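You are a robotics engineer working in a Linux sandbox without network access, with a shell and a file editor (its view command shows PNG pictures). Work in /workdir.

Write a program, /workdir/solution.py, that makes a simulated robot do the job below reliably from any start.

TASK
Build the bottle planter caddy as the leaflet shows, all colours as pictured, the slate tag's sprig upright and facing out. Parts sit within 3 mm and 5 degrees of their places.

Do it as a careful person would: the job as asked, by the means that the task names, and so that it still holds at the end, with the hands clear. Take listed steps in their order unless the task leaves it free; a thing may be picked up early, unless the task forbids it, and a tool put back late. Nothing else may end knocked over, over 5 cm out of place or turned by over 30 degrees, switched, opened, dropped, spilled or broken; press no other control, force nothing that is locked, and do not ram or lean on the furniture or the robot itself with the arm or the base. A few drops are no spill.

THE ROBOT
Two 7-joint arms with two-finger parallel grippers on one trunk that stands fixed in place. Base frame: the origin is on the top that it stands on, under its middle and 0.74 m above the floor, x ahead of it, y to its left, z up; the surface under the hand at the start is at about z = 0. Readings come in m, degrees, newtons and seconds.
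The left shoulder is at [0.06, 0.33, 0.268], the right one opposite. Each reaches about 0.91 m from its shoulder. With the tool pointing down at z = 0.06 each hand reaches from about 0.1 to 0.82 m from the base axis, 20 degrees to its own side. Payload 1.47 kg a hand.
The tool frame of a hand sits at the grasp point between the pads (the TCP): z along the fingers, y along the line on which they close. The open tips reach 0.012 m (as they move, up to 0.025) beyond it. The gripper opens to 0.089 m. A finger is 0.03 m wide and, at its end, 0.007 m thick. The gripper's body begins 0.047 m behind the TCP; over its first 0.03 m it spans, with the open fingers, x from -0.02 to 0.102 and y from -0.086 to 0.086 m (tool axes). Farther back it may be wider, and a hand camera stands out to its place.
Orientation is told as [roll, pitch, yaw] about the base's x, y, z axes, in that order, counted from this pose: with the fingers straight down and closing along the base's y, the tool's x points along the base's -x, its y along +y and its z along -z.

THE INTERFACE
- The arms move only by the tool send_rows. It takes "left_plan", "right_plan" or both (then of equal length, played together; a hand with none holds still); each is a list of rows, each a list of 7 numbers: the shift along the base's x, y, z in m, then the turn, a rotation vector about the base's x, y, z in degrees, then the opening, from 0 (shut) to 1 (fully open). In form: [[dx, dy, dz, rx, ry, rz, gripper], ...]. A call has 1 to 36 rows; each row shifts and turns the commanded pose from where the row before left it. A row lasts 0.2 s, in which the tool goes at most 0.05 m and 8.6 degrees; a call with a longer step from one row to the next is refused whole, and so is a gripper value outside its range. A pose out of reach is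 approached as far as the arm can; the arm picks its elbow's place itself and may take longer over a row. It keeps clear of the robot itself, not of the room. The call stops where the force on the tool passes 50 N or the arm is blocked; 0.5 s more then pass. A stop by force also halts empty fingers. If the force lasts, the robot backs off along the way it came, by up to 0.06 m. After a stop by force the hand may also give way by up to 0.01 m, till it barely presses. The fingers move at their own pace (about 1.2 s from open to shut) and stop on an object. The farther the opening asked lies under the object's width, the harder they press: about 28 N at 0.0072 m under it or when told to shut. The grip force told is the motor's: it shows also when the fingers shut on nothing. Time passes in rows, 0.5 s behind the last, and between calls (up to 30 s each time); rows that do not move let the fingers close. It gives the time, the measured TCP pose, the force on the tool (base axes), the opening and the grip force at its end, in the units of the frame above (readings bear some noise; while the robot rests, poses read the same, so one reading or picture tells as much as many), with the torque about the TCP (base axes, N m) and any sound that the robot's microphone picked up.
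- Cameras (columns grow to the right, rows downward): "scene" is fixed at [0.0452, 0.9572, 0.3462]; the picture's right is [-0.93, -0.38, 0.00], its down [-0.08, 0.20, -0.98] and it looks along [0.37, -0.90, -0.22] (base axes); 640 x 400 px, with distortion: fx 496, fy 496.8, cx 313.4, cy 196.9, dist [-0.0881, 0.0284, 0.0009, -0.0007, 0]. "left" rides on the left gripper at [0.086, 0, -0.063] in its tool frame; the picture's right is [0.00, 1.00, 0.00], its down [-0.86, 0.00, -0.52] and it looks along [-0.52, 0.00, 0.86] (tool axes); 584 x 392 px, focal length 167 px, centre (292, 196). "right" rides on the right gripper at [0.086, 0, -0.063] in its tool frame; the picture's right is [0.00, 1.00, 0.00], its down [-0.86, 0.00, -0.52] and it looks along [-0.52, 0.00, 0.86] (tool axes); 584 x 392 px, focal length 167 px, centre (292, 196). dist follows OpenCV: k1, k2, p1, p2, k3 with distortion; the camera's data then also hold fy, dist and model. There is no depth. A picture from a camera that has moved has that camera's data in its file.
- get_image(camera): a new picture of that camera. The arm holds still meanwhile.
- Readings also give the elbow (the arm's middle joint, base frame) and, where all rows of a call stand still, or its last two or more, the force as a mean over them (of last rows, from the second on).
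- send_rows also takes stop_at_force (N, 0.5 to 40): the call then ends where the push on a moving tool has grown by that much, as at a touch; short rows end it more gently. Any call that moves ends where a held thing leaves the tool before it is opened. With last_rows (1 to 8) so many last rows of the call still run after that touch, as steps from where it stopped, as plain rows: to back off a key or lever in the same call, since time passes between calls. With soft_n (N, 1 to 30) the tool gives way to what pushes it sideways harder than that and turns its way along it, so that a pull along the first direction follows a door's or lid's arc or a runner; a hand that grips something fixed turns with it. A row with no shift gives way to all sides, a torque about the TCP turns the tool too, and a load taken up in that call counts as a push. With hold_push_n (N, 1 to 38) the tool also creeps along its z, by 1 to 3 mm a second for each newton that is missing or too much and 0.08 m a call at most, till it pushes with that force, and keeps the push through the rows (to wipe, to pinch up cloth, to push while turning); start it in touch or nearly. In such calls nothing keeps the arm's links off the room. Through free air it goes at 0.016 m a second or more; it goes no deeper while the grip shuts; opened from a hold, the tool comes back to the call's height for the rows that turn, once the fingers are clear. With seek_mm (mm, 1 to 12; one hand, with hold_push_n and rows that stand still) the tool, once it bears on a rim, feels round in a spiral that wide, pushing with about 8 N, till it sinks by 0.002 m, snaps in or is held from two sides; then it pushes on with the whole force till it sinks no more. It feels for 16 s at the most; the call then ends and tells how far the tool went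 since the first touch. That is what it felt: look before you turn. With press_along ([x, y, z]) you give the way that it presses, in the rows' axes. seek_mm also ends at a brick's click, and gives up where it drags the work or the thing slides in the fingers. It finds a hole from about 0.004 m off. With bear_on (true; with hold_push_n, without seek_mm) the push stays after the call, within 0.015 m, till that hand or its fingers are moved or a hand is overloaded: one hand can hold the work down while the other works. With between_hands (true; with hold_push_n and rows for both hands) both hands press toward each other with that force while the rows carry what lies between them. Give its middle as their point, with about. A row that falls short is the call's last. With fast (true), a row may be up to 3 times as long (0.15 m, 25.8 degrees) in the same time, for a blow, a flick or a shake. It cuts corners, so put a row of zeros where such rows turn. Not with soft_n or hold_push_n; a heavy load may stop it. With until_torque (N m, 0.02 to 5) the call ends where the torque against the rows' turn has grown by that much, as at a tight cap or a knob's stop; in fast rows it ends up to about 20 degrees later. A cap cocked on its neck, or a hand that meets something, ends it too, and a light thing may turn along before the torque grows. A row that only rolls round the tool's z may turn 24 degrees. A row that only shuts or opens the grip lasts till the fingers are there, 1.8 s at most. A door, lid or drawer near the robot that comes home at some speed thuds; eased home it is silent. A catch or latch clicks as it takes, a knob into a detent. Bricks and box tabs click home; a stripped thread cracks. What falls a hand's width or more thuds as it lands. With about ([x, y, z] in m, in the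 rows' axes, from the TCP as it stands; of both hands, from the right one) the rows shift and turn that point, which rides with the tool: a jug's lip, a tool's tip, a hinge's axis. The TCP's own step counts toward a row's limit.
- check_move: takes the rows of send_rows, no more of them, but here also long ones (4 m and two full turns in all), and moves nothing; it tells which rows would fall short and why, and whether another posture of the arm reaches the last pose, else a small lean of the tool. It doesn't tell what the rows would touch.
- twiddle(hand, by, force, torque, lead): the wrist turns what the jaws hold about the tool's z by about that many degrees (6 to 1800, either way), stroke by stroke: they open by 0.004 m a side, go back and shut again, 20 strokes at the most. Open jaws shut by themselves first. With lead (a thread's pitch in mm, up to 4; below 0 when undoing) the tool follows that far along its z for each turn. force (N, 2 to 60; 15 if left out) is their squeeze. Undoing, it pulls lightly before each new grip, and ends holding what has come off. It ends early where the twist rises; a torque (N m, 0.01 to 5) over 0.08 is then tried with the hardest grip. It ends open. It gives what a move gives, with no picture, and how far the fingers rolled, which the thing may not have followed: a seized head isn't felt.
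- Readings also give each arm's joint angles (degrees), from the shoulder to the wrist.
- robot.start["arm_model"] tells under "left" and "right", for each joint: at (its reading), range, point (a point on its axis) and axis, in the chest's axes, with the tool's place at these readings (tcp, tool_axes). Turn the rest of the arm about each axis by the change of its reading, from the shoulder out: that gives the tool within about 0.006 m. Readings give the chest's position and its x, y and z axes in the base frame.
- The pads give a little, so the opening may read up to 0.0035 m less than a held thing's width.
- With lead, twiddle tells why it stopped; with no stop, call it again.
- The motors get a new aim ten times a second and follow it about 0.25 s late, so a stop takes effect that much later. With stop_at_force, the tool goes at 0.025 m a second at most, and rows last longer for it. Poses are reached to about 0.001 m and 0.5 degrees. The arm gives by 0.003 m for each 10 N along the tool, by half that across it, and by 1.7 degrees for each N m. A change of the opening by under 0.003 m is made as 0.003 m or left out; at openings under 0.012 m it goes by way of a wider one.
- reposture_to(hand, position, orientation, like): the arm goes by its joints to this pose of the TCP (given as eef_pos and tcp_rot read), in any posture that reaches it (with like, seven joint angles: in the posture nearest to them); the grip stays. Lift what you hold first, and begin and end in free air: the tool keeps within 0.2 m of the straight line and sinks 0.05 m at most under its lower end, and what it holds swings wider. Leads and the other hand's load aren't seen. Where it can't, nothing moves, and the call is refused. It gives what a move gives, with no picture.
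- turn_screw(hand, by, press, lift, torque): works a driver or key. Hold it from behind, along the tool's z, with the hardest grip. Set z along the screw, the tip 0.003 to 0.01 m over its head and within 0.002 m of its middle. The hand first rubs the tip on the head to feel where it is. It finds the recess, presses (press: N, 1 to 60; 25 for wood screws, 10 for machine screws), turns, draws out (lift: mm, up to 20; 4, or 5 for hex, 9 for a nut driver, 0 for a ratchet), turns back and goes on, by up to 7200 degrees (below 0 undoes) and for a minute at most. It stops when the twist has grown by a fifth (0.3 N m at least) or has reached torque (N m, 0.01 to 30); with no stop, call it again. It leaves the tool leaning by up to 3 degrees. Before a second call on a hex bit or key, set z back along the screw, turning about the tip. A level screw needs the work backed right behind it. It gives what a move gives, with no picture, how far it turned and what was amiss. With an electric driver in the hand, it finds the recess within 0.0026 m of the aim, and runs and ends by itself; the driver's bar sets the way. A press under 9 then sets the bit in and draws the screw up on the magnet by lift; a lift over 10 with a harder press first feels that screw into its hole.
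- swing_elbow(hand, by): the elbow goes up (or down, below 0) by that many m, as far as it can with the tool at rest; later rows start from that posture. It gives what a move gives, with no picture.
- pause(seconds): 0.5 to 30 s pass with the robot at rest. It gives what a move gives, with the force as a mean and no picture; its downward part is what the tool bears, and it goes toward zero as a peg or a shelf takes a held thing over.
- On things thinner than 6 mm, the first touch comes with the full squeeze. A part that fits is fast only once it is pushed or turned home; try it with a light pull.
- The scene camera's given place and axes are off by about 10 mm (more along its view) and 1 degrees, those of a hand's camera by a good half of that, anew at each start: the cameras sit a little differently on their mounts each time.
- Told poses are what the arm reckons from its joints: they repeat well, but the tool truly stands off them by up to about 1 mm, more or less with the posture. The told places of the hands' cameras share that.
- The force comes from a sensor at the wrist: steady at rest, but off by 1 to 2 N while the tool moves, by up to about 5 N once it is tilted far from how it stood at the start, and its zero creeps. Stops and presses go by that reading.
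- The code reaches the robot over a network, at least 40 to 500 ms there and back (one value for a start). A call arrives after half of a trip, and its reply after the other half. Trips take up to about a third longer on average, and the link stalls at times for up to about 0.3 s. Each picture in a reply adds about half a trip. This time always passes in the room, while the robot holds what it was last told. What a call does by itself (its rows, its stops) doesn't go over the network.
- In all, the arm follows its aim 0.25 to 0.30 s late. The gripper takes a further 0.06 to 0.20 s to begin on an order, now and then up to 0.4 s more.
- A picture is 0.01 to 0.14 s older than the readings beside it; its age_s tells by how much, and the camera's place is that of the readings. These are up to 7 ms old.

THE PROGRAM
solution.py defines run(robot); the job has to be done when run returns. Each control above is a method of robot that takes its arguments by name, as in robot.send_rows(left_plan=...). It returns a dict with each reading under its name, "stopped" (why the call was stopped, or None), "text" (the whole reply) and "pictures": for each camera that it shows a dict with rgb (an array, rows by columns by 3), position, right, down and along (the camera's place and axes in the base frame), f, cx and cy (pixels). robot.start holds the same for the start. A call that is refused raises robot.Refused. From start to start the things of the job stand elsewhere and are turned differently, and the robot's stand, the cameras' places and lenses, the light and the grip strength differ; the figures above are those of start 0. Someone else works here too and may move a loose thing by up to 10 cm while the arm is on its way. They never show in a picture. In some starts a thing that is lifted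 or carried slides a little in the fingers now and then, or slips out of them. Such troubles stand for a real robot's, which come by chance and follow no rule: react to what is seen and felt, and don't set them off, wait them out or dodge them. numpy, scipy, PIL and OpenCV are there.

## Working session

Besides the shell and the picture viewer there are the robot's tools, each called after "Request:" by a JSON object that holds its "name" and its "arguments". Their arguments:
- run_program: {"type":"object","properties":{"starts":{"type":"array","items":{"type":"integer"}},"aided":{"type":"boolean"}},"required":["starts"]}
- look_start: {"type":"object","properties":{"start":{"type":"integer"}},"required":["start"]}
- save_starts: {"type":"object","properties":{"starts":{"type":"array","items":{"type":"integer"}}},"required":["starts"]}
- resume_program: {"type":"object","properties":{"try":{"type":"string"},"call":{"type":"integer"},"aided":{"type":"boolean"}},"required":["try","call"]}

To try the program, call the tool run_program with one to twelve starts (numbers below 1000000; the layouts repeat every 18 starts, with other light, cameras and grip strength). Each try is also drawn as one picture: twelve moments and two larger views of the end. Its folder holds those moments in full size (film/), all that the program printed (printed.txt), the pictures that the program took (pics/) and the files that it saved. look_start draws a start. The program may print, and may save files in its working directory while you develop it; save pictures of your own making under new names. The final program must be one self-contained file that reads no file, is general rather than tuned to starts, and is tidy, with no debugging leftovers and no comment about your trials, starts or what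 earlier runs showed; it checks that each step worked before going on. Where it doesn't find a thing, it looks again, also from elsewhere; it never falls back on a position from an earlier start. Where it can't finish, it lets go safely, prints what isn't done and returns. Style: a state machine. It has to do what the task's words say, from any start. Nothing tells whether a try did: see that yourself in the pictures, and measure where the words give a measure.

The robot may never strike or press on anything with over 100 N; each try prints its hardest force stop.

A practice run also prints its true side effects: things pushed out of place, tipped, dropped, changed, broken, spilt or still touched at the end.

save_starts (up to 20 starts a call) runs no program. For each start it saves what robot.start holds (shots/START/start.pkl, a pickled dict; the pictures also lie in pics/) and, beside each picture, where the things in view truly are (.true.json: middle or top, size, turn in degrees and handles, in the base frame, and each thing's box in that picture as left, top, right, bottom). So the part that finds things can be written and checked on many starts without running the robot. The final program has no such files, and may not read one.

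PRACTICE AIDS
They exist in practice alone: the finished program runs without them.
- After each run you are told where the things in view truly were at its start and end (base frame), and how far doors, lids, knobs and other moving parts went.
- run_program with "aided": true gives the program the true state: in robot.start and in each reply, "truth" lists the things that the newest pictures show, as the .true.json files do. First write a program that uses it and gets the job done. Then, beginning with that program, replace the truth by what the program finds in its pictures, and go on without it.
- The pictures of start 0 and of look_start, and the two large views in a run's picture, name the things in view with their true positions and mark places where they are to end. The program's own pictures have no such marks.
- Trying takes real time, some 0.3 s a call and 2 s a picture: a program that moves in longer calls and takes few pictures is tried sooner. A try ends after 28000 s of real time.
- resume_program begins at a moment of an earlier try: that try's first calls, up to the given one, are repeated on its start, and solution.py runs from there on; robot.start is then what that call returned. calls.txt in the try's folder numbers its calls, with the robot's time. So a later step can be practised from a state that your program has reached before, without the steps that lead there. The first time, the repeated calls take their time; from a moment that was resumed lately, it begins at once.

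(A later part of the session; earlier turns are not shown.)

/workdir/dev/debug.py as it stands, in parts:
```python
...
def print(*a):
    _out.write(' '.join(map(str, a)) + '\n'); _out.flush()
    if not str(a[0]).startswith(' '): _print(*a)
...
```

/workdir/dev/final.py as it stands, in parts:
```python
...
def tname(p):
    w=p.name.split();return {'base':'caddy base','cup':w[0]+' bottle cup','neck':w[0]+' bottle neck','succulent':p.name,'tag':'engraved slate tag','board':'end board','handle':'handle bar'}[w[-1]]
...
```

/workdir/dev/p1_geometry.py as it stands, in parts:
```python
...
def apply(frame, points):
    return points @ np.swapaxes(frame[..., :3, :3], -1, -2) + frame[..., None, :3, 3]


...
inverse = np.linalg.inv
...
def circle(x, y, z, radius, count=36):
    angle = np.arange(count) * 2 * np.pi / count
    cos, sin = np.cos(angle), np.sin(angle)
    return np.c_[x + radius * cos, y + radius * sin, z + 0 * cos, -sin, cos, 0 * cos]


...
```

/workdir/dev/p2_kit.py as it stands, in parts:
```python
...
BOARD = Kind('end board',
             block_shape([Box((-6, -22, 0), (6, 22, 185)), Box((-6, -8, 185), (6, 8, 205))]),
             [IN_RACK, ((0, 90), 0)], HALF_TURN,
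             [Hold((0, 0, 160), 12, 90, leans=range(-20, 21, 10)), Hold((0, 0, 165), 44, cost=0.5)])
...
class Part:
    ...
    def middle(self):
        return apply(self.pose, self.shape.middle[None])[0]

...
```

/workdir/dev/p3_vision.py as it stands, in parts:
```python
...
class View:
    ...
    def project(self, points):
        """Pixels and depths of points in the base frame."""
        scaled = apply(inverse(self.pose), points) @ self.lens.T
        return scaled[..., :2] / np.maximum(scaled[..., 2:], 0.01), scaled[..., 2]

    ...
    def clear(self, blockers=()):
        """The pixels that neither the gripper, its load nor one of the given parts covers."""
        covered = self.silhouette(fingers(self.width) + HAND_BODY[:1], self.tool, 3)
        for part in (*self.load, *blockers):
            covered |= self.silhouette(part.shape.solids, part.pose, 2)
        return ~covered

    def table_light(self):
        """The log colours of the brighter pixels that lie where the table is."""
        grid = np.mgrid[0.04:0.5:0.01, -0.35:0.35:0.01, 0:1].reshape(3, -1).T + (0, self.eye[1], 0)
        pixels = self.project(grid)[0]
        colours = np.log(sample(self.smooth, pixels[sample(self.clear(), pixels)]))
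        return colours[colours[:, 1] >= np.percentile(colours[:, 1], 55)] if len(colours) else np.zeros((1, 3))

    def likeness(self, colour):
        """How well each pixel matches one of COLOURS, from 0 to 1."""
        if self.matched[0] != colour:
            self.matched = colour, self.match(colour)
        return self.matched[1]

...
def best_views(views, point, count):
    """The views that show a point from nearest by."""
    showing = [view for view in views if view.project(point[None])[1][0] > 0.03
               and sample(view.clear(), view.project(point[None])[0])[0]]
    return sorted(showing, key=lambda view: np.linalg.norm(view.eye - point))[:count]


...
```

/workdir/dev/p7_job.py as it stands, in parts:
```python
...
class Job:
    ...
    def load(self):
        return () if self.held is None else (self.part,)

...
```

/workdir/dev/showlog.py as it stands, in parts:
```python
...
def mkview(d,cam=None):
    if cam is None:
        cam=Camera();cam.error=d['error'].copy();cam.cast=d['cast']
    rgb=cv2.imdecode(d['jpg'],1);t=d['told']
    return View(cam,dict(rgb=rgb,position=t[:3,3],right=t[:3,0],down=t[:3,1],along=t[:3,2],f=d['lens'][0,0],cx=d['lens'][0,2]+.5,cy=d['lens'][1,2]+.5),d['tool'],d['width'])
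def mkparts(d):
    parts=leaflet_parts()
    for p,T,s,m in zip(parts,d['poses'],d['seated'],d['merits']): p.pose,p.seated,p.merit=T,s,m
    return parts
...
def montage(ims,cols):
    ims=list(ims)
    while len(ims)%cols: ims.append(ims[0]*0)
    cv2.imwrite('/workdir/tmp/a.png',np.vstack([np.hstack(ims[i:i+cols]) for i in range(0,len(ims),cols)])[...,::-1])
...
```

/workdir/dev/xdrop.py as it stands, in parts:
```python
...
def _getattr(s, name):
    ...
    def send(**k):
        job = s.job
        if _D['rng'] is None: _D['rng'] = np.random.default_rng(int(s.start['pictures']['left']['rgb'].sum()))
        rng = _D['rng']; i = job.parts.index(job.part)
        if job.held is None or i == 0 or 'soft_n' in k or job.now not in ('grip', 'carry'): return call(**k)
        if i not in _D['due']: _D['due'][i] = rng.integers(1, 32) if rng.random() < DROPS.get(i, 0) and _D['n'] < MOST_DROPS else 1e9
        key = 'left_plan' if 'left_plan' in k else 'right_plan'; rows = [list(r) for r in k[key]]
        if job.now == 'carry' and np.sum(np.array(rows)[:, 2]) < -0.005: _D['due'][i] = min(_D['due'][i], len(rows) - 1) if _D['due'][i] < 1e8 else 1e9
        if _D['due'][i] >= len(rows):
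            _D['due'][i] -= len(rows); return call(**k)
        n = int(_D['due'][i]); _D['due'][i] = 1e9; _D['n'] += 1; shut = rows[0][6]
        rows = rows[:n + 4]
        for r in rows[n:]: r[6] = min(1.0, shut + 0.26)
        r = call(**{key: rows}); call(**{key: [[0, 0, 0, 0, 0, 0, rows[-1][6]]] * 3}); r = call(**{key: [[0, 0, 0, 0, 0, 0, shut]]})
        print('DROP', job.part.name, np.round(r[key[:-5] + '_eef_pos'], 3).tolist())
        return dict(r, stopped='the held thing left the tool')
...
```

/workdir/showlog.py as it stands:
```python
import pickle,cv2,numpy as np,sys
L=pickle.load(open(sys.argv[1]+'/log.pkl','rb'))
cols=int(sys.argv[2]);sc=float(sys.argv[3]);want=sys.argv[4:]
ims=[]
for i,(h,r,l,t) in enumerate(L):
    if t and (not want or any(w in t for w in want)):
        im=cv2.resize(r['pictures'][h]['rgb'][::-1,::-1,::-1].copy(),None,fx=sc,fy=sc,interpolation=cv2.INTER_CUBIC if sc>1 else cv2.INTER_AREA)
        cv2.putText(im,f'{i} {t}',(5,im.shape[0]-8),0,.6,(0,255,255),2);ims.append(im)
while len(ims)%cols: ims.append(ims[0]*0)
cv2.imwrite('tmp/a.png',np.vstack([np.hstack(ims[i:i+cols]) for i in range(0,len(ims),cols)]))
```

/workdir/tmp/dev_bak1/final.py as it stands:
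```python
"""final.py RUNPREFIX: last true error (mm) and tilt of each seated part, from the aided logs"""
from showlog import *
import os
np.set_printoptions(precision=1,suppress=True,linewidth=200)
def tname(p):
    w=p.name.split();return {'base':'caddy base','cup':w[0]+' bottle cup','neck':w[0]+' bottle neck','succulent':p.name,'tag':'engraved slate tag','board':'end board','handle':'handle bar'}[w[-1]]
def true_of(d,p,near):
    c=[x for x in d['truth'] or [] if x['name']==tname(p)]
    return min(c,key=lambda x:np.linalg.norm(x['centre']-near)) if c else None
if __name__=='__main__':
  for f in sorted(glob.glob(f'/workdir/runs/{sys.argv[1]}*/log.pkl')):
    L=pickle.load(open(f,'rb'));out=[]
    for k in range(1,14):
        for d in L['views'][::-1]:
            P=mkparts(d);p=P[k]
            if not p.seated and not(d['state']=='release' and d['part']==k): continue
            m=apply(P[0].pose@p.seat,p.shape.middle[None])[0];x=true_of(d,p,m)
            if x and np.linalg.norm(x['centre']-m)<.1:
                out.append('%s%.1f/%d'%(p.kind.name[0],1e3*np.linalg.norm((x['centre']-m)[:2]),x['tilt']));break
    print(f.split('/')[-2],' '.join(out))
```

Request:
{"name": "run_program", "arguments": {"starts": [18,19,23,25,27,22], "aided": true}}

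```text
start 18: the program ran to its end; ended at 1154 s after 683 calls; force stops 0; side effects: none; picture: runs/020_start18/film.png
truly, at the start (base frame, m): caddy base middle [0.314, 0.068, 0.017], turned 83.0 degrees; green bottle cup middle [0.458, 0.424, 0.035], turned -175.0 degrees; green bottle neck middle [0.528, 0.295, 0.04], turned -98.0 degrees; green succulent middle [0.582, -0.26, 0.031], turned -115.0 degrees; amber bottle cup middle [0.463, 0.197, 0.035], turned 173.0 degrees; amber bottle neck middle [0.211, 0.331, 0.04], turned -123.0 degrees; purple succulent middle [0.198, -0.203, 0.031], turned -116.0 degrees; blue bottle cup middle [0.122, 0.239, 0.035], turned -94.0 degrees; blue bottle neck middle [0.344, 0.406, 0.04], turned -176.0 degrees; yellow succulent middle [0.383, -0.163, 0.031], turned -94.0 degrees; end board middle [0.365, -0.3, 0.115], turned 0.0 degrees; end board middle [0.435, -0.3, 0.115], turned 0.0 degrees; handle bar middle [0.465, -0.032, 0.019], turned -81.0 degrees; engraved slate tag middle [0.295, -0.3, 0.037], turned -90.0 degrees; green lantern pane middle [0.392, -0.408, 0.071], turned -90.0 degrees; blue lantern pane middle [0.342, -0.408, 0.071], turned -90.0 degrees
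truly, at the end (base frame, m): caddy base middle [0.314, 0.068, 0.017], turned 83.0 degrees; green bottle cup middle [0.298, -0.001, 0.049], turned 116.0 degrees; green bottle neck middle [0.294, -0.004, 0.073], turned -152.0 degrees; green succulent middle [0.409, -0.203, 0.029], turned -82.0 degrees; amber bottle cup middle [0.306, 0.068, 0.049], turned 136.0 degrees; amber bottle neck middle [0.325, 0.287, 0.04], turned 161.0 degrees; purple succulent middle [0.298, 0.073, 0.098], turned -99.0 degrees; blue bottle cup middle [0.315, 0.139, 0.049], turned 29.0 degrees; blue bottle neck middle [0.333, 0.436, 0.021], turned -119.0 degrees; yellow succulent middle [0.332, -0.149, 0.024], turned -119.0 degrees; end board middle [0.299, -0.053, 0.117], turned 83.0 degrees; end board middle [0.456, -0.226, 0.103], turned 14.0 degrees; handle bar middle [0.419, 0.138, 0.007], turned -101.0 degrees; engraved slate tag middle [0.295, -0.296, 0.045], turned -89.0 degrees; grooved post middle [0.393, -0.82, 0.075], turned -90.0 degrees; lantern base middle [0.335, -0.67, 0.081], turned -90.0 degrees
truly, parts that move: door lever turns from 0 (shut) to 40 (open) degrees: -0 at the start, -0 to -0 on the way, -0 at the end
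first dropped 4
DROP green neck [0.298, -0.001, 0.18]
green neck: the left hand did not arrive (the held thing left the tool)
DROP amber neck [0.309, 0.065, 0.199]
amber neck: the left hand did not arrive (the held thing left the tool)
DROP blue neck [0.344, 0.406, 0.17]
blue neck: the left hand did not arrive (the held thing left the tool)
DROP green succulent [0.433, -0.176, 0.206]
green succulent: the right hand did not arrive (the held thing left the tool)
purple succulent: it does not go in
DROP purple succulent [0.304, 0.071, 0.187]
purple succulent: the right hand did not arrive (the held thing left the tool)
yellow succulent: it is not where it was
DROP slate tag [0.288, -0.298, 0.153]
slate tag: the right hand did not arrive (the held thing left the tool)
DROP right end board [0.467, -0.128, 0.296]
right end board: the right hand did not arrive (the held thing left the tool)
DROP handle [0.308, 0.033, 0.262]
handle: the right hand did not arrive (the held thing left the tool)
The caddy is built.
sim 1153.8 MB 572 cpu 84 real 899 views 152

start 19: the program ran to its end; ended at 959 s after 597 calls; force stops 0; side effects: none; picture: runs/020_start19/film.png
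truly, at the start (base frame, m): caddy base middle [0.294, 0.026, 0.017], turned -91.0 degrees; green bottle cup middle [0.092, 0.148, 0.035], turned 61.0 degrees; green bottle neck middle [0.298, 0.398, 0.04], turned -25.0 degrees; green succulent middle [0.344, -0.184, 0.031], turned 89.0 degrees; amber bottle cup middle [0.187, 0.106, 0.035], turned 171.0 degrees; amber bottle neck middle [0.201, 0.338, 0.04], turned 23.0 degrees; purple succulent middle [0.151, -0.018, 0.031], turned 43.0 degrees; blue bottle cup middle [0.381, 0.212, 0.035], turned -85.0 degrees; blue bottle neck middle [0.5, 0.343, 0.04], turned -155.0 degrees; yellow succulent middle [0.179, -0.139, 0.031], turned -78.0 degrees; end board middle [0.365, -0.3, 0.115], turned 0.0 degrees; end board middle [0.435, -0.3, 0.115], turned 0.0 degrees; handle bar middle [0.412, -0.026, 0.019], turned -93.0 degrees; engraved slate tag middle [0.295, -0.3, 0.037], turned -90.0 degrees; planter leaflet middle [0.614, 0.016, 0.133], turned -93.0 degrees; green lantern pane middle [0.392, -0.408, 0.071], turned -90.0 degrees
truly, at the end (base frame, m): caddy base middle [0.294, 0.026, 0.017], turned -91.0 degrees; green bottle cup middle [0.048, 0.111, 0.027], turned 89.0 degrees; green bottle neck middle [0.303, 0.097, 0.054], turned -56.0 degrees; green succulent middle [0.304, 0.097, 0.094], turned 87.0 degrees; amber bottle cup middle [0.302, 0.026, 0.049], turned -180.0 degrees; amber bottle neck middle [0.301, 0.024, 0.072], turned -59.0 degrees; purple succulent middle [0.155, -0.06, 0.024], turned 13.0 degrees; blue bottle cup middle [0.387, 0.216, 0.035], turned -29.0 degrees; blue bottle neck middle [0.498, 0.343, 0.04], turned -155.0 degrees; yellow succulent middle [0.186, -0.146, 0.031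], turned -79.0 degrees; end board middle [0.494, -0.225, 0.006], turned 169.0 degrees; end board middle [0.493, 0.013, 0.006], turned 121.0 degrees; handle bar middle [0.412, -0.033, 0.028], turned -76.0 degrees; grooved post middle [0.393, -0.82, 0.075], turned -90.0 degrees; lantern base middle [0.335, -0.67, 0.081], turned -90.0 degrees
truly, parts that move: door lever turns from 0 (shut) to 40 (open) degrees: -0 at the start, -0 to -0 on the way, -0 at the end
first dropped 1
DROP green cup [0.248, 0.089, 0.164]
green cup: the left hand did not arrive (the held thing left the tool)
DROP blue cup [0.382, 0.213, 0.127]
blue cup: the left hand did not arrive (the held thing left the tool)
green neck: it does not seem to sit in its place
DROP amber neck [0.301, 0.022, 0.178]
amber neck: the left hand did not arrive (the held thing left the tool)
DROP blue neck [0.5, 0.343, 0.18]
blue neck: the left hand did not arrive (the held thing left the tool)
DROP purple succulent [0.15, -0.017, 0.132]
purple succulent: the left hand did not arrive (the held thing left the tool)
DROP yellow succulent [0.18, -0.137, 0.112]
yellow succulent: the right hand did not arrive (the held thing left the tool)
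DROP slate tag [0.317, -0.19, 0.175]
slate tag: the right hand did not arrive (the held thing left the tool)
DROP left end board [0.414, -0.015, 0.339]
left end board: the right hand did not arrive (the held thing left the tool)
DROP right end board [0.337, -0.17, 0.276]
right end board: the right hand did not arrive (the held thing left the tool)
DROP handle [0.409, -0.058, 0.129]
handle: the right hand did not arrive (the held thing left the tool)
The caddy is built.
sim 959.1 MB 574 cpu 83 real 748 views 132

start 23: the program ran to its end; ended at 1452 s after 691 calls; force stops 0; side effects: cd plant green on the floor; picture: runs/020_start23/film.png
truly, at the start (base frame, m): caddy base middle [0.317, 0.118, 0.017], turned -94.0 degrees; green bottle cup middle [0.179, 0.28, 0.035], turned 157.0 degrees; green bottle neck middle [0.41, 0.492, 0.04], turned -62.0 degrees; green succulent middle [0.197, 0.037, 0.031], turned 97.0 degrees; amber bottle cup middle [0.198, 0.186, 0.035], turned 105.0 degrees; amber bottle neck middle [0.233, 0.446, 0.04], turned 115.0 degrees; purple succulent middle [0.24, -0.096, 0.031], turned -154.0 degrees; blue bottle cup middle [0.317, 0.528, 0.035], turned 0.0 degrees; blue bottle neck middle [0.527, 0.406, 0.04], turned -90.0 degrees; yellow succulent middle [0.435, -0.086, 0.031], turned 136.0 degrees; end board middle [0.365, -0.2, 0.115], turned 0.0 degrees; end board middle [0.435, -0.2, 0.115], turned 0.0 degrees; handle bar middle [0.457, 0.156, 0.019], turned -104.0 degrees; engraved slate tag middle [0.295, -0.2, 0.037], turned -90.0 degrees; blue lantern pane middle [0.342, -0.308, 0.071], turned -90.0 degrees; green lantern pane middle [0.392, -0.308, 0.071], turned -90.0 degrees
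truly, at the end (base frame, m): caddy base middle [0.317, 0.118, 0.017], turned -94.0 degrees; green bottle cup middle [0.33, 0.187, 0.049], turned 155.0 degrees; green bottle neck middle [0.409, 0.493, 0.04], turned -60.0 degrees; amber bottle cup middle [0.325, 0.117, 0.049], turned 81.0 degrees; amber bottle neck middle [0.233, 0.444, 0.04], turned 111.0 degrees; purple succulent middle [0.287, -0.085, 0.029], turned 144.0 degrees; blue bottle cup middle [0.418, 0.219, 0.035], turned -45.0 degrees; blue bottle neck middle [0.317, 0.046, 0.054], turned -142.0 degrees; yellow succulent middle [0.323, 0.053, 0.109], turned 96.0 degrees; end board middle [0.366, 0.29, 0.042], turned -16.0 degrees; end board middle [0.307, -0.004, 0.117], turned 86.0 degrees; handle bar middle [0.417, 0.142, 0.061], turned -39.0 degrees; engraved slate tag middle [0.278, 0.121, 0.039], turned -94.0 degrees; grooved post middle [0.393, -0.72, 0.075], turned -90.0 degrees
truly, parts that move: door lever turns from 0 (shut) to 40 (open) degrees: -0 at the start, -0 to -0 on the way, -0 at the end
first dropped 1
DROP blue cup [0.369, 0.119, 0.184]
blue cup: the left hand did not arrive (the held thing left the tool)
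DROP green neck [0.41, 0.492, 0.18]
green neck: the left hand did not arrive (the held thing left the tool)
DROP amber neck [0.234, 0.446, 0.162]
amber neck: the left hand did not arrive (the held thing left the tool)
blue neck: it does not seem to sit in its place
DROP green succulent [0.198, 0.038, 0.133]
green succulent: the left hand did not arrive (the held thing left the tool)
DROP purple succulent [0.31, 0.03, 0.187]
purple succulent: the left hand did not arrive (the held thing left the tool)
yellow succulent: it does not go in
DROP yellow succulent [0.319, 0.047, 0.188]
yellow succulent: the left hand did not arrive (the held thing left the tool)
DROP left end board [0.345, 0.216, 0.299]
left end board: the left hand did not arrive (the held thing left the tool)
DROP handle [0.387, 0.132, 0.281]
handle: the left hand did not arrive (the held thing left the tool)
The caddy is built.
sim 1451.3 MB 572 cpu 88 real 1053 views 161

start 25: the program ran to its end; ended at 971 s after 599 calls; force stops 0; side effects: cd end0 is still touched; picture: runs/020_start25/film.png
truly, at the start (base frame, m): caddy base middle [0.31, 0.21, 0.017], turned -90.0 degrees; green bottle cup middle [0.172, 0.197, 0.035], turned 32.0 degrees; green bottle neck middle [0.25, 0.632, 0.04], turned 147.0 degrees; green succulent middle [0.442, 0.001, 0.031], turned -60.0 degrees; amber bottle cup middle [0.366, 0.405, 0.035], turned -75.0 degrees; amber bottle neck middle [0.527, 0.509, 0.04], turned -159.0 degrees; purple succulent middle [0.537, -0.119, 0.031], turned -153.0 degrees; blue bottle cup middle [0.265, 0.443, 0.035], turned -160.0 degrees; blue bottle neck middle [0.181, 0.384, 0.04], turned -4.0 degrees; yellow succulent middle [0.343, 0.005, 0.031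], turned 41.0 degrees; end board middle [0.365, -0.1, 0.115], turned 0.0 degrees; end board middle [0.435, -0.1, 0.115], turned 0.0 degrees; handle bar middle [0.445, 0.2, 0.019], turned -87.0 degrees; engraved slate tag middle [0.295, -0.1, 0.037], turned -90.0 degrees; green lantern pane middle [0.392, -0.208, 0.071], turned -90.0 degrees; blue lantern pane middle [0.342, -0.208, 0.071], turned -90.0 degrees
truly, at the end (base frame, m): caddy base middle [0.31, 0.21, 0.017], turned -90.0 degrees; green bottle cup middle [0.318, 0.28, 0.049], turned 72.0 degrees; green bottle neck middle [0.288, 0.589, 0.074], turned 140.0 degrees; green succulent middle [0.448, -0.029, 0.023], turned 104.0 degrees; amber bottle cup middle [0.318, 0.211, 0.049], turned -115.0 degrees; amber bottle neck middle [0.58, 0.529, 0.022], turned -148.0 degrees; purple succulent middle [0.535, -0.12, 0.024], turned -126.0 degrees; blue bottle cup middle [0.308, 0.149, 0.056], turned 155.0 degrees; blue bottle neck middle [0.181, 0.381, 0.04], turned -4.0 degrees; yellow succulent middle [0.071, 0.052, 0.024], turned 170.0 degrees; end board middle [0.236, 0.332, 0.071], turned 90.0 degrees; end board middle [0.31, 0.088, 0.117], turned -90.0 degrees; handle bar middle [0.448, 0.195, 0.019], turned -90.0 degrees; engraved slate tag middle [0.271, 0.21, 0.039], turned -90.0 degrees; grooved post middle [0.392, -0.62, 0.075], turned -90.0 degrees
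truly, parts that move: door lever turns from 0 (shut) to 40 (open) degrees: -0 at the start, -0 to -0 on the way, -0 at the end
first dropped 1
DROP amber cup [0.318, 0.21, 0.163]
amber cup: the left hand did not arrive (the held thing left the tool)
DROP blue cup [0.32, 0.14, 0.163]
blue cup: the left hand did not arrive (the held thing left the tool)
DROP green neck [0.33, 0.509, 0.2]
green neck: the left hand did not arrive (the held thing left the tool)
DROP amber neck [0.528, 0.507, 0.18]
amber neck: the left hand did not arrive (the held thing left the tool)
DROP blue neck [0.184, 0.385, 0.138]
blue neck: the left hand did not arrive (the held thing left the tool)
DROP green succulent [0.403, 0.165, 0.186]
green succulent: the left hand did not arrive (the held thing left the tool)
DROP purple succulent [0.535, -0.121, 0.15]
purple succulent: the left hand did not arrive (the held thing left the tool)
DROP yellow succulent [0.318, 0.139, 0.187]
yellow succulent: the right hand did not arrive (the held thing left the tool)
DROP left end board [0.31, 0.332, 0.279]
left end board: the left hand did not arrive (the held thing left the tool)
DROP handle [0.446, 0.166, 0.131]
handle: the right hand did not arrive (the held thing left the tool)
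The caddy is built.
sim 970.7 MB 565 cpu 81 real 782 views 127

start 27: the program ran to its end; ended at 974 s after 567 calls; force stops 0; side effects: none; picture: runs/020_start27/film.png
truly, at the start (base frame, m): caddy base middle [0.31, 0.11, 0.017], turned -90.0 degrees; green bottle cup middle [0.408, 0.327, 0.035], turned -87.0 degrees; green bottle neck middle [0.288, 0.489, 0.04], turned -178.0 degrees; green succulent middle [0.414, -0.074, 0.031], turned -141.0 degrees; amber bottle cup middle [0.428, 0.525, 0.035], turned 48.0 degrees; amber bottle neck middle [0.198, 0.372, 0.04], turned 165.0 degrees; purple succulent middle [0.204, 0.019, 0.031], turned -89.0 degrees; blue bottle cup middle [0.175, 0.134, 0.035], turned 97.0 degrees; blue bottle neck middle [0.193, 0.239, 0.04], turned -174.0 degrees; end board middle [0.365, -0.2, 0.115], turned 0.0 degrees; end board middle [0.435, -0.2, 0.115], turned 0.0 degrees; handle bar middle [0.424, 0.132, 0.019], turned 82.0 degrees; engraved slate tag middle [0.295, -0.2, 0.037], turned -90.0 degrees; handle rest middle [0.444, 0.098, 0.006], turned -83.0 degrees; red lantern pane middle [0.442, -0.308, 0.071], turned -90.0 degrees; planter leaflet middle [0.618, 0.107, 0.133], turned -92.0 degrees
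truly, at the end (base frame, m): caddy base middle [0.31, 0.11, 0.017], turned -90.0 degrees; green bottle cup middle [0.361, 0.301, 0.035], turned -88.0 degrees; green bottle neck middle [0.317, 0.501, 0.021], turned 148.0 degrees; green succulent middle [0.396, 0.177, 0.031], turned -175.0 degrees; amber bottle cup middle [0.318, 0.109, 0.049], turned -21.0 degrees; amber bottle neck middle [0.317, 0.109, 0.071], turned 110.0 degrees; purple succulent middle [0.174, 0.046, 0.029], turned -98.0 degrees; blue bottle cup middle [0.098, 0.161, 0.027], turned 71.0 degrees; blue bottle neck middle [0.217, 0.153, 0.021], turned -122.0 degrees; yellow succulent middle [0.192, -0.115, 0.024], turned 91.0 degrees; end board middle [0.384, 0.116, 0.038], turned 180.0 degrees; end board middle [0.31, -0.012, 0.117], turned -90.0 degrees; handle bar middle [0.45, 0.152, 0.019], turned 103.0 degrees; engraved slate tag middle [0.271, 0.111, 0.039], turned -90.0 degrees; grooved post middle [0.393, -0.72, 0.075], turned -90.0 degrees
truly, parts that move: door lever turns from 0 (shut) to 40 (open) degrees: -0 at the start, -0 to -0 on the way, -0 at the end
first dropped 1
green cup: it is not where it was
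DROP blue cup [0.175, 0.132, 0.164]
blue cup: the left hand did not arrive (the held thing left the tool)
DROP green neck [0.287, 0.489, 0.18]
green neck: the left hand did not arrive (the held thing left the tool)
DROP amber neck [0.322, 0.106, 0.178]
amber neck: the left hand did not arrive (the held thing left the tool)
DROP blue neck [0.31, 0.056, 0.2]
blue neck: the left hand did not arrive (the held thing left the tool)
DROP green succulent [0.335, 0.157, 0.188]
green succulent: the left hand did not arrive (the held thing left the tool)
DROP purple succulent [0.319, 0.11, 0.187]
purple succulent: the left hand did not arrive (the held thing left the tool)
DROP yellow succulent [0.155, -0.095, 0.125]
yellow succulent: the left hand did not arrive (the held thing left the tool)
DROP left end board [0.369, 0.134, 0.299]
left end board: the left hand did not arrive (the held thing left the tool)
handle: it is not where it was
The caddy is built.
sim 973.6 MB 576 cpu 83 real 757 views 129

start 22: the program ran to its end; ended at 983 s after 517 calls; force stops 0; side effects: none; picture: runs/020_start22/film.png
truly, at the start (base frame, m): caddy base middle [0.187, 0.519, 0.017], turned 147.0 degrees; green bottle cup middle [0.381, 0.718, 0.035], turned -71.0 degrees; green bottle neck middle [0.504, 0.845, 0.04], turned -58.0 degrees; green succulent middle [0.532, 0.153, 0.031], turned -23.0 degrees; amber bottle cup middle [0.415, 0.904, 0.035], turned 40.0 degrees; amber bottle neck middle [0.224, 0.805, 0.04], turned -170.0 degrees; purple succulent middle [0.248, 0.33, 0.031], turned -53.0 degrees; blue bottle cup middle [0.135, 0.705, 0.035], turned -75.0 degrees; blue bottle neck middle [0.33, 0.91, 0.04], turned 103.0 degrees; yellow succulent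 middle [0.2, 0.19, 0.031], turned 104.0 degrees; end board middle [0.36, 0.219, 0.115], turned 3.0 degrees; end board middle [0.429, 0.223, 0.115], turned 3.0 degrees; handle bar middle [0.418, 0.436, 0.019], turned -78.0 degrees; engraved slate tag middle [0.29, 0.216, 0.037], turned -87.0 degrees; red lantern pane middle [0.442, 0.092, 0.071], turned -90.0 degrees; green lantern pane middle [0.392, 0.092, 0.071], turned -90.0 degrees
truly, at the end (base frame, m): caddy base middle [0.187, 0.519, 0.017], turned 147.0 degrees; green bottle cup middle [0.24, 0.473, 0.049], turned -85.0 degrees; green bottle neck middle [0.241, 0.473, 0.071], turned -66.0 degrees; green succulent middle [0.24, 0.472, 0.111], turned 29.0 degrees; amber bottle cup middle [0.182, 0.512, 0.049], turned -15.0 degrees; amber bottle neck middle [0.182, 0.511, 0.071], turned -174.0 degrees; purple succulent middle [0.109, 0.445, 0.024], turned 38.0 degrees; blue bottle cup middle [0.124, 0.55, 0.049], turned -79.0 degrees; blue bottle neck middle [0.124, 0.55, 0.072], turned 112.0 degrees; yellow succulent middle [0.124, 0.172, 0.024], turned 103.0 degrees; end board middle [0.376, 0.341, 0.023], turned -169.0 degrees; end board middle [0.3, 0.538, 0.006], turned -40.0 degrees; handle bar middle [0.424, 0.434, 0.019], turned -78.0 degrees; engraved slate tag middle [0.289, 0.218, 0.045], turned -87.0 degrees
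first dropped 7
DROP green succulent [0.241, 0.474, 0.186]
green succulent: the left hand did not arrive (the held thing left the tool)
DROP purple succulent [0.25, 0.329, 0.207]
purple succulent: the left hand did not arrive (the held thing left the tool)
DROP yellow succulent [0.2, 0.188, 0.162]
yellow succulent: the left hand did not arrive (the held thing left the tool)
DROP slate tag [0.28, 0.215, 0.154]
slate tag: the left hand did not arrive (the held thing left the tool)
DROP left end board [0.288, 0.451, 0.318]
left end board: the left hand did not arrive (the held thing left the tool)
DROP right end board [0.358, 0.473, 0.316]
right end board: the left hand did not arrive (the held thing left the tool)
handle: it is not where it was
The caddy is built.
sim 983.0 MB 573 cpu 89 real 770 views 121
```

```bash
cd /workdir/dev; sed -i "s/print('DROP'/print(' DROP'/" xdrop.py; cat > drops.py <<'E'
"""the lost episodes of the drop runs"""
from final import *
import itertools
def episodes(prefix,states=('lost','search')):
    for f in sorted(glob.glob(f'/workdir/runs/{prefix}*/log.pkl')):
        L=pickle.load(open(f,'rb'));V=L['views']
        for (st,k),g in itertools.groupby(range(len(V)),lambda i:(V[i]['state'],V[i]['part'])):
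            if st in states:
                idx=list(g);P=mkparts(V[idx[0]]);p=P[k];c=[x for i in idx for x in V[i]['truth'] or [] if x['name']==tname(p)]
                if p.kind is BOARD:
                    other=[q for q in P if q.kind is BOARD and q.pose is not None]
                    c=[x for x in c if not any(np.linalg.norm(x['centre']-q.middle())<.01 for q in other)]
                    if len(other)==0 and c: c=[min(c,key=lambda x:np.linalg.norm(x['centre'][:2]-V[idx[0]]['tool'][:2,3]))]
                yield f.split('/')[-2],L,idx,k,P,(c[-1] if c else None)
if __name__=='__main__':
    for n,(run,L,idx,k,P,x) in enumerate(episodes(sys.argv[1])):
        t=L['views'][idx[0]]['tool'][:3,3]
        if x is None: print(n,run[9:],P[k].name,'unseen');continue
        b=apply(inverse(P[0].pose),np.array([x['centre']]))[0]
        print(n,run[9:],idx[0],P[k].name,'z',round(x['centre'][2]*1e3),'tilt',x['tilt'],'away',round(np.linalg.norm(x['centre'][:2]-t[:2])*1e3),'ONBASE' if abs(b[0])<.16 and abs(b[1])<.07 else '')
E
python3 drops.py 020 | sort -k5,5 -s | column -c 200
```

```text
bash: column: command not found
```

```bash
cd /workdir/dev; python3 drops.py 020 | sed 's/ end board/ board/; s/^\([0-9]* [0-9]*\) handle/\1 0 the handle/' | sort -k5,5 -s | paste - - | expand -t 62
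```

```text
7 18 140 right board z 103 tilt 0 away 101                    17 19 113 left board z 6 tilt 90 away 85 
18 19 120 right board z 6 tilt 90 away 167                    24 22 103 left board z 24 tilt 81 away 141 
25 22 110 right board z 6 tilt 90 away 87                     34 23 143 left board z 43 tilt 108 away 72 
44 25 109 left board z 71 tilt 75 away 73                     54 27 110 left board z 38 tilt 87 away 24 
9 19 39 green cup z 27 tilt 90 away 200                       10 19 54 blue cup z 35 tilt 0 away 6 
27 23 55 blue cup z 35 tilt 0 away 109                        36 25 47 amber cup z 49 tilt 0 away 1 ONBASE
37 25 54 blue cup z 57 tilt 43 away 13 ONBASE                 46 27 38 green cup z 35 tilt 0 away 55 
47 27 53 blue cup z 27 tilt 90 away 92                        0 18 59 green neck z 72 tilt 1 away 0 ONBASE
1 18 66 amber neck z 40 tilt 112 away 219                     2 18 73 blue neck z 21 tilt 73 away 32 
11 19 65 green neck z 54 tilt 0 away 1 ONBASE                 12 19 72 amber neck z 72 tilt 4 away 2 ONBASE
13 19 79 blue neck z 40 tilt 0 away 1                         28 23 62 green neck z 40 tilt 0 away 2 
29 23 69 amber neck z 40 tilt 0 away 33                       30 23 80 blue neck z 54 tilt 0 away 2 ONBASE
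38 25 61 green neck z 74 tilt 0 away 91                       39 25 68 amber neck z 22 tilt 74 away 56 
40 25 75 blue neck z 40 tilt 0 away 109                       48 27 60 green neck z 21 tilt 73 away 32 
49 27 67 amber neck z 72 tilt 3 away 2 ONBASE                 50 27 74 blue neck z 21 tilt 75 away 132 
3 18 80 green succulent z 29 tilt 141 away 37                 4 18 114 purple succulent z 98 tilt 38 away 6 ONBASE
5 18 120 yellow succulent z 24 tilt 81 away 52                14 19 92 purple succulent z 24 tilt 81 away 42 
15 19 99 yellow succulent z 31 tilt 0 away 20                 20 22 75 green succulent z 111 tilt 4 away 10 ONBASE
21 22 82 purple succulent z 24 tilt 81 away 223               22 22 89 yellow succulent z 24 tilt 81 away 106 
31 23 87 green succulent z -716 tilt 81 away 674              32 23 94 purple succulent z 65 tilt 0 away 49 ONBASE
33 23 128 yellow succulent z 109 tilt 39 away 6 ONBASE        41 25 82 green succulent z 23 tilt 82 away 199 
42 25 89 purple succulent z 24 tilt 81 away 2                 43 25 96 yellow succulent z 24 tilt 81 away 261 
51 27 81 green succulent z 47 tilt 52 away 77 ONBASE          52 27 88 purple succulent z 29 tilt 141 away 159 
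53 27 95 yellow succulent z 24 tilt 81 away 42                6 18 127 slate tag z 45 tilt 16 away 4 
16 19 106 slate tag z 55 tilt 0 away 97                       23 22 96 slate tag z 45 tilt 19 away 3 
8 18 147 handle z 7 tilt 0 away 128                           19 19 127 handle z 28 tilt 90 away 11 
26 22 116 handle z 19 tilt 0 away 5                           35 23 156 handle z 61 tilt 156 away 65 
45 25 122 handle z 19 tilt 0 away 8                           55 27 124 handle z 19 tilt 0 away 33 
```

```bash
cd /workdir/dev; cat > t23.py <<'E'
from drops import *
E=list(episodes('020'));ims=[]
for n in map(int,sys.argv[1:]):
    run,L,idx,k,P,x=E[n];V=[mkview(L['views'][i]) for i in idx];c=np.array(x['centre'])
    for v in (best_views(V,c,2)+V)[:2]:
        u,z=v.project(c[None]);r=167*(P[k].shape.size+.03)/z[0];M=np.float32([[100/r,0,100-100/r*u[0,0]],[0,100/r,100-100/r*u[0,1]]])
        im=cv2.warpAffine(np.uint8(255*(v.rgb/255.)**.75),M,(200,200),flags=cv2.INTER_CUBIC);cv2.putText(im,str(n),(3,14),0,.5,(255,0,0),1);ims.append(im)
montage(ims,6)
E
python3 t23.py 7 24 34 44 54 9 37 1 3 51 52 21 6 16 23 19 35 47
```

```text
(no output)
```

View /workdir/tmp/a.png

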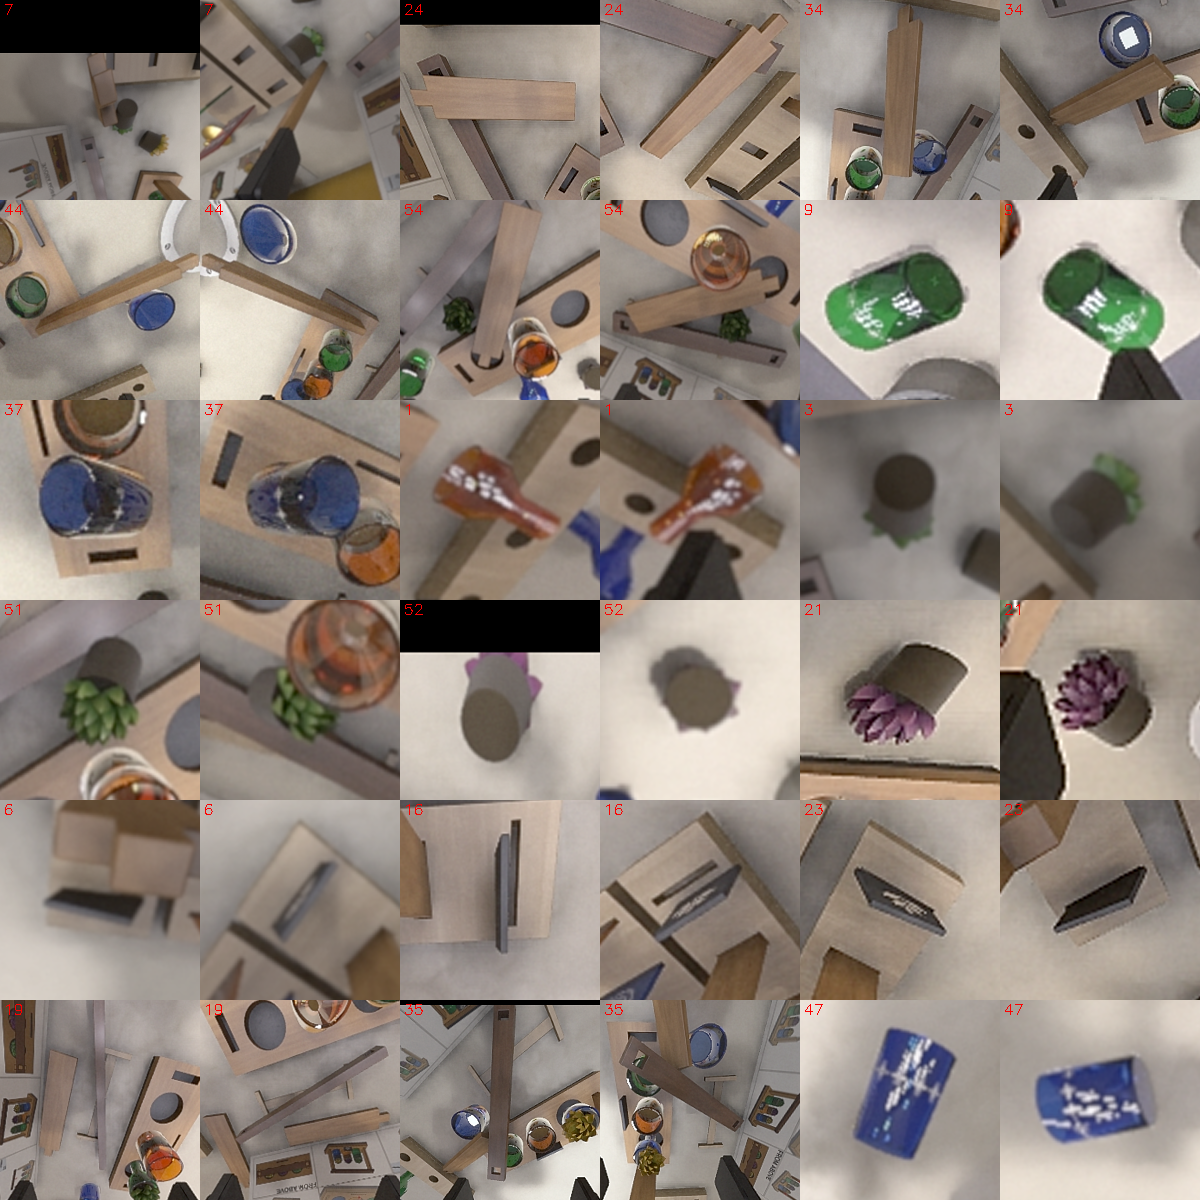

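```bash
cd /workdir/dev; cp -r /workdir/dev /workdir/tmp/dev_bak2; cat > t24.py <<'E'
# pot colour statistics
from drops import *
E=list(episodes('020'));np.set_printoptions(precision=2)
for n in (3,5,14,21,22,41,42,43,52,53):
    run,L,idx,k,P,x=E[n];V=[mkview(L['views'][i]) for i in idx];c=np.array(x['centre']);out=[]
    for v in best_views(V,c,3):
        u,z=v.project(c[None]);r=int(167*.03/z[0]);a,b=np.int32(u[0])
        light=v.smooth*np.exp(-v.camera.cast-max(float(np.median(v.table_light()[:,1])),-1.6));peak=light.max(2);lg=np.log(light+.15*peak[...,None])
        m=np.zeros(peak.shape,np.uint8);cv2.circle(m,(a,b),r,1,-1);m=(m>0)&(v.likeness(P[k].colour)<.1)&(np.log(peak)<-1.2)&v.clear()
        m=cv2.erode(np.uint8(m),np.ones((3,3)))>0
        out.append(np.c_[(lg[...,0]-lg[...,1])[m],(lg[...,2]-lg[...,1])[m],np.log(peak)[m]])
    o=np.vstack(out)
    if len(o): print(n,len(o),np.percentile(o,[10,50,90],axis=0).T.round(2).tolist())
E
python3 t24.py
```

```text
3 1948 [[0.04, 0.16, 0.23], [-0.27, -0.15, 0.0], [-3.96, -3.08, -2.3]]
5 1158 [[0.03, 0.17, 0.21], [-0.3, -0.21, 0.02], [-3.67, -3.32, -2.1]]
14 919 [[0.12, 0.19, 0.23], [-0.32, -0.24, -0.09], [-3.41, -2.61, -2.04]]
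21 458 [[0.11, 0.19, 0.25], [-0.36, -0.25, -0.13], [-2.97, -2.32, -1.7]]
22 1052 [[0.12, 0.19, 0.24], [-0.35, -0.29, -0.14], [-2.92, -2.8, -2.53]]
41 1981 [[0.08, 0.18, 0.25], [-0.34, -0.24, -0.05], [-3.48, -3.32, -2.56]]
42 814 [[0.12, 0.19, 0.23], [-0.31, -0.24, -0.07], [-2.69, -2.45, -2.18]]
43 524 [[0.11, 0.18, 0.22], [-0.37, -0.28, -0.1], [-2.67, -2.2, -1.9]]
52 1828 [[0.04, 0.17, 0.2], [-0.31, -0.26, 0.01], [-2.36, -1.83, -1.33]]
53 895 [[0.08, 0.16, 0.21], [-0.31, -0.24, -0.06], [-2.53, -2.27, -2.07]]
```

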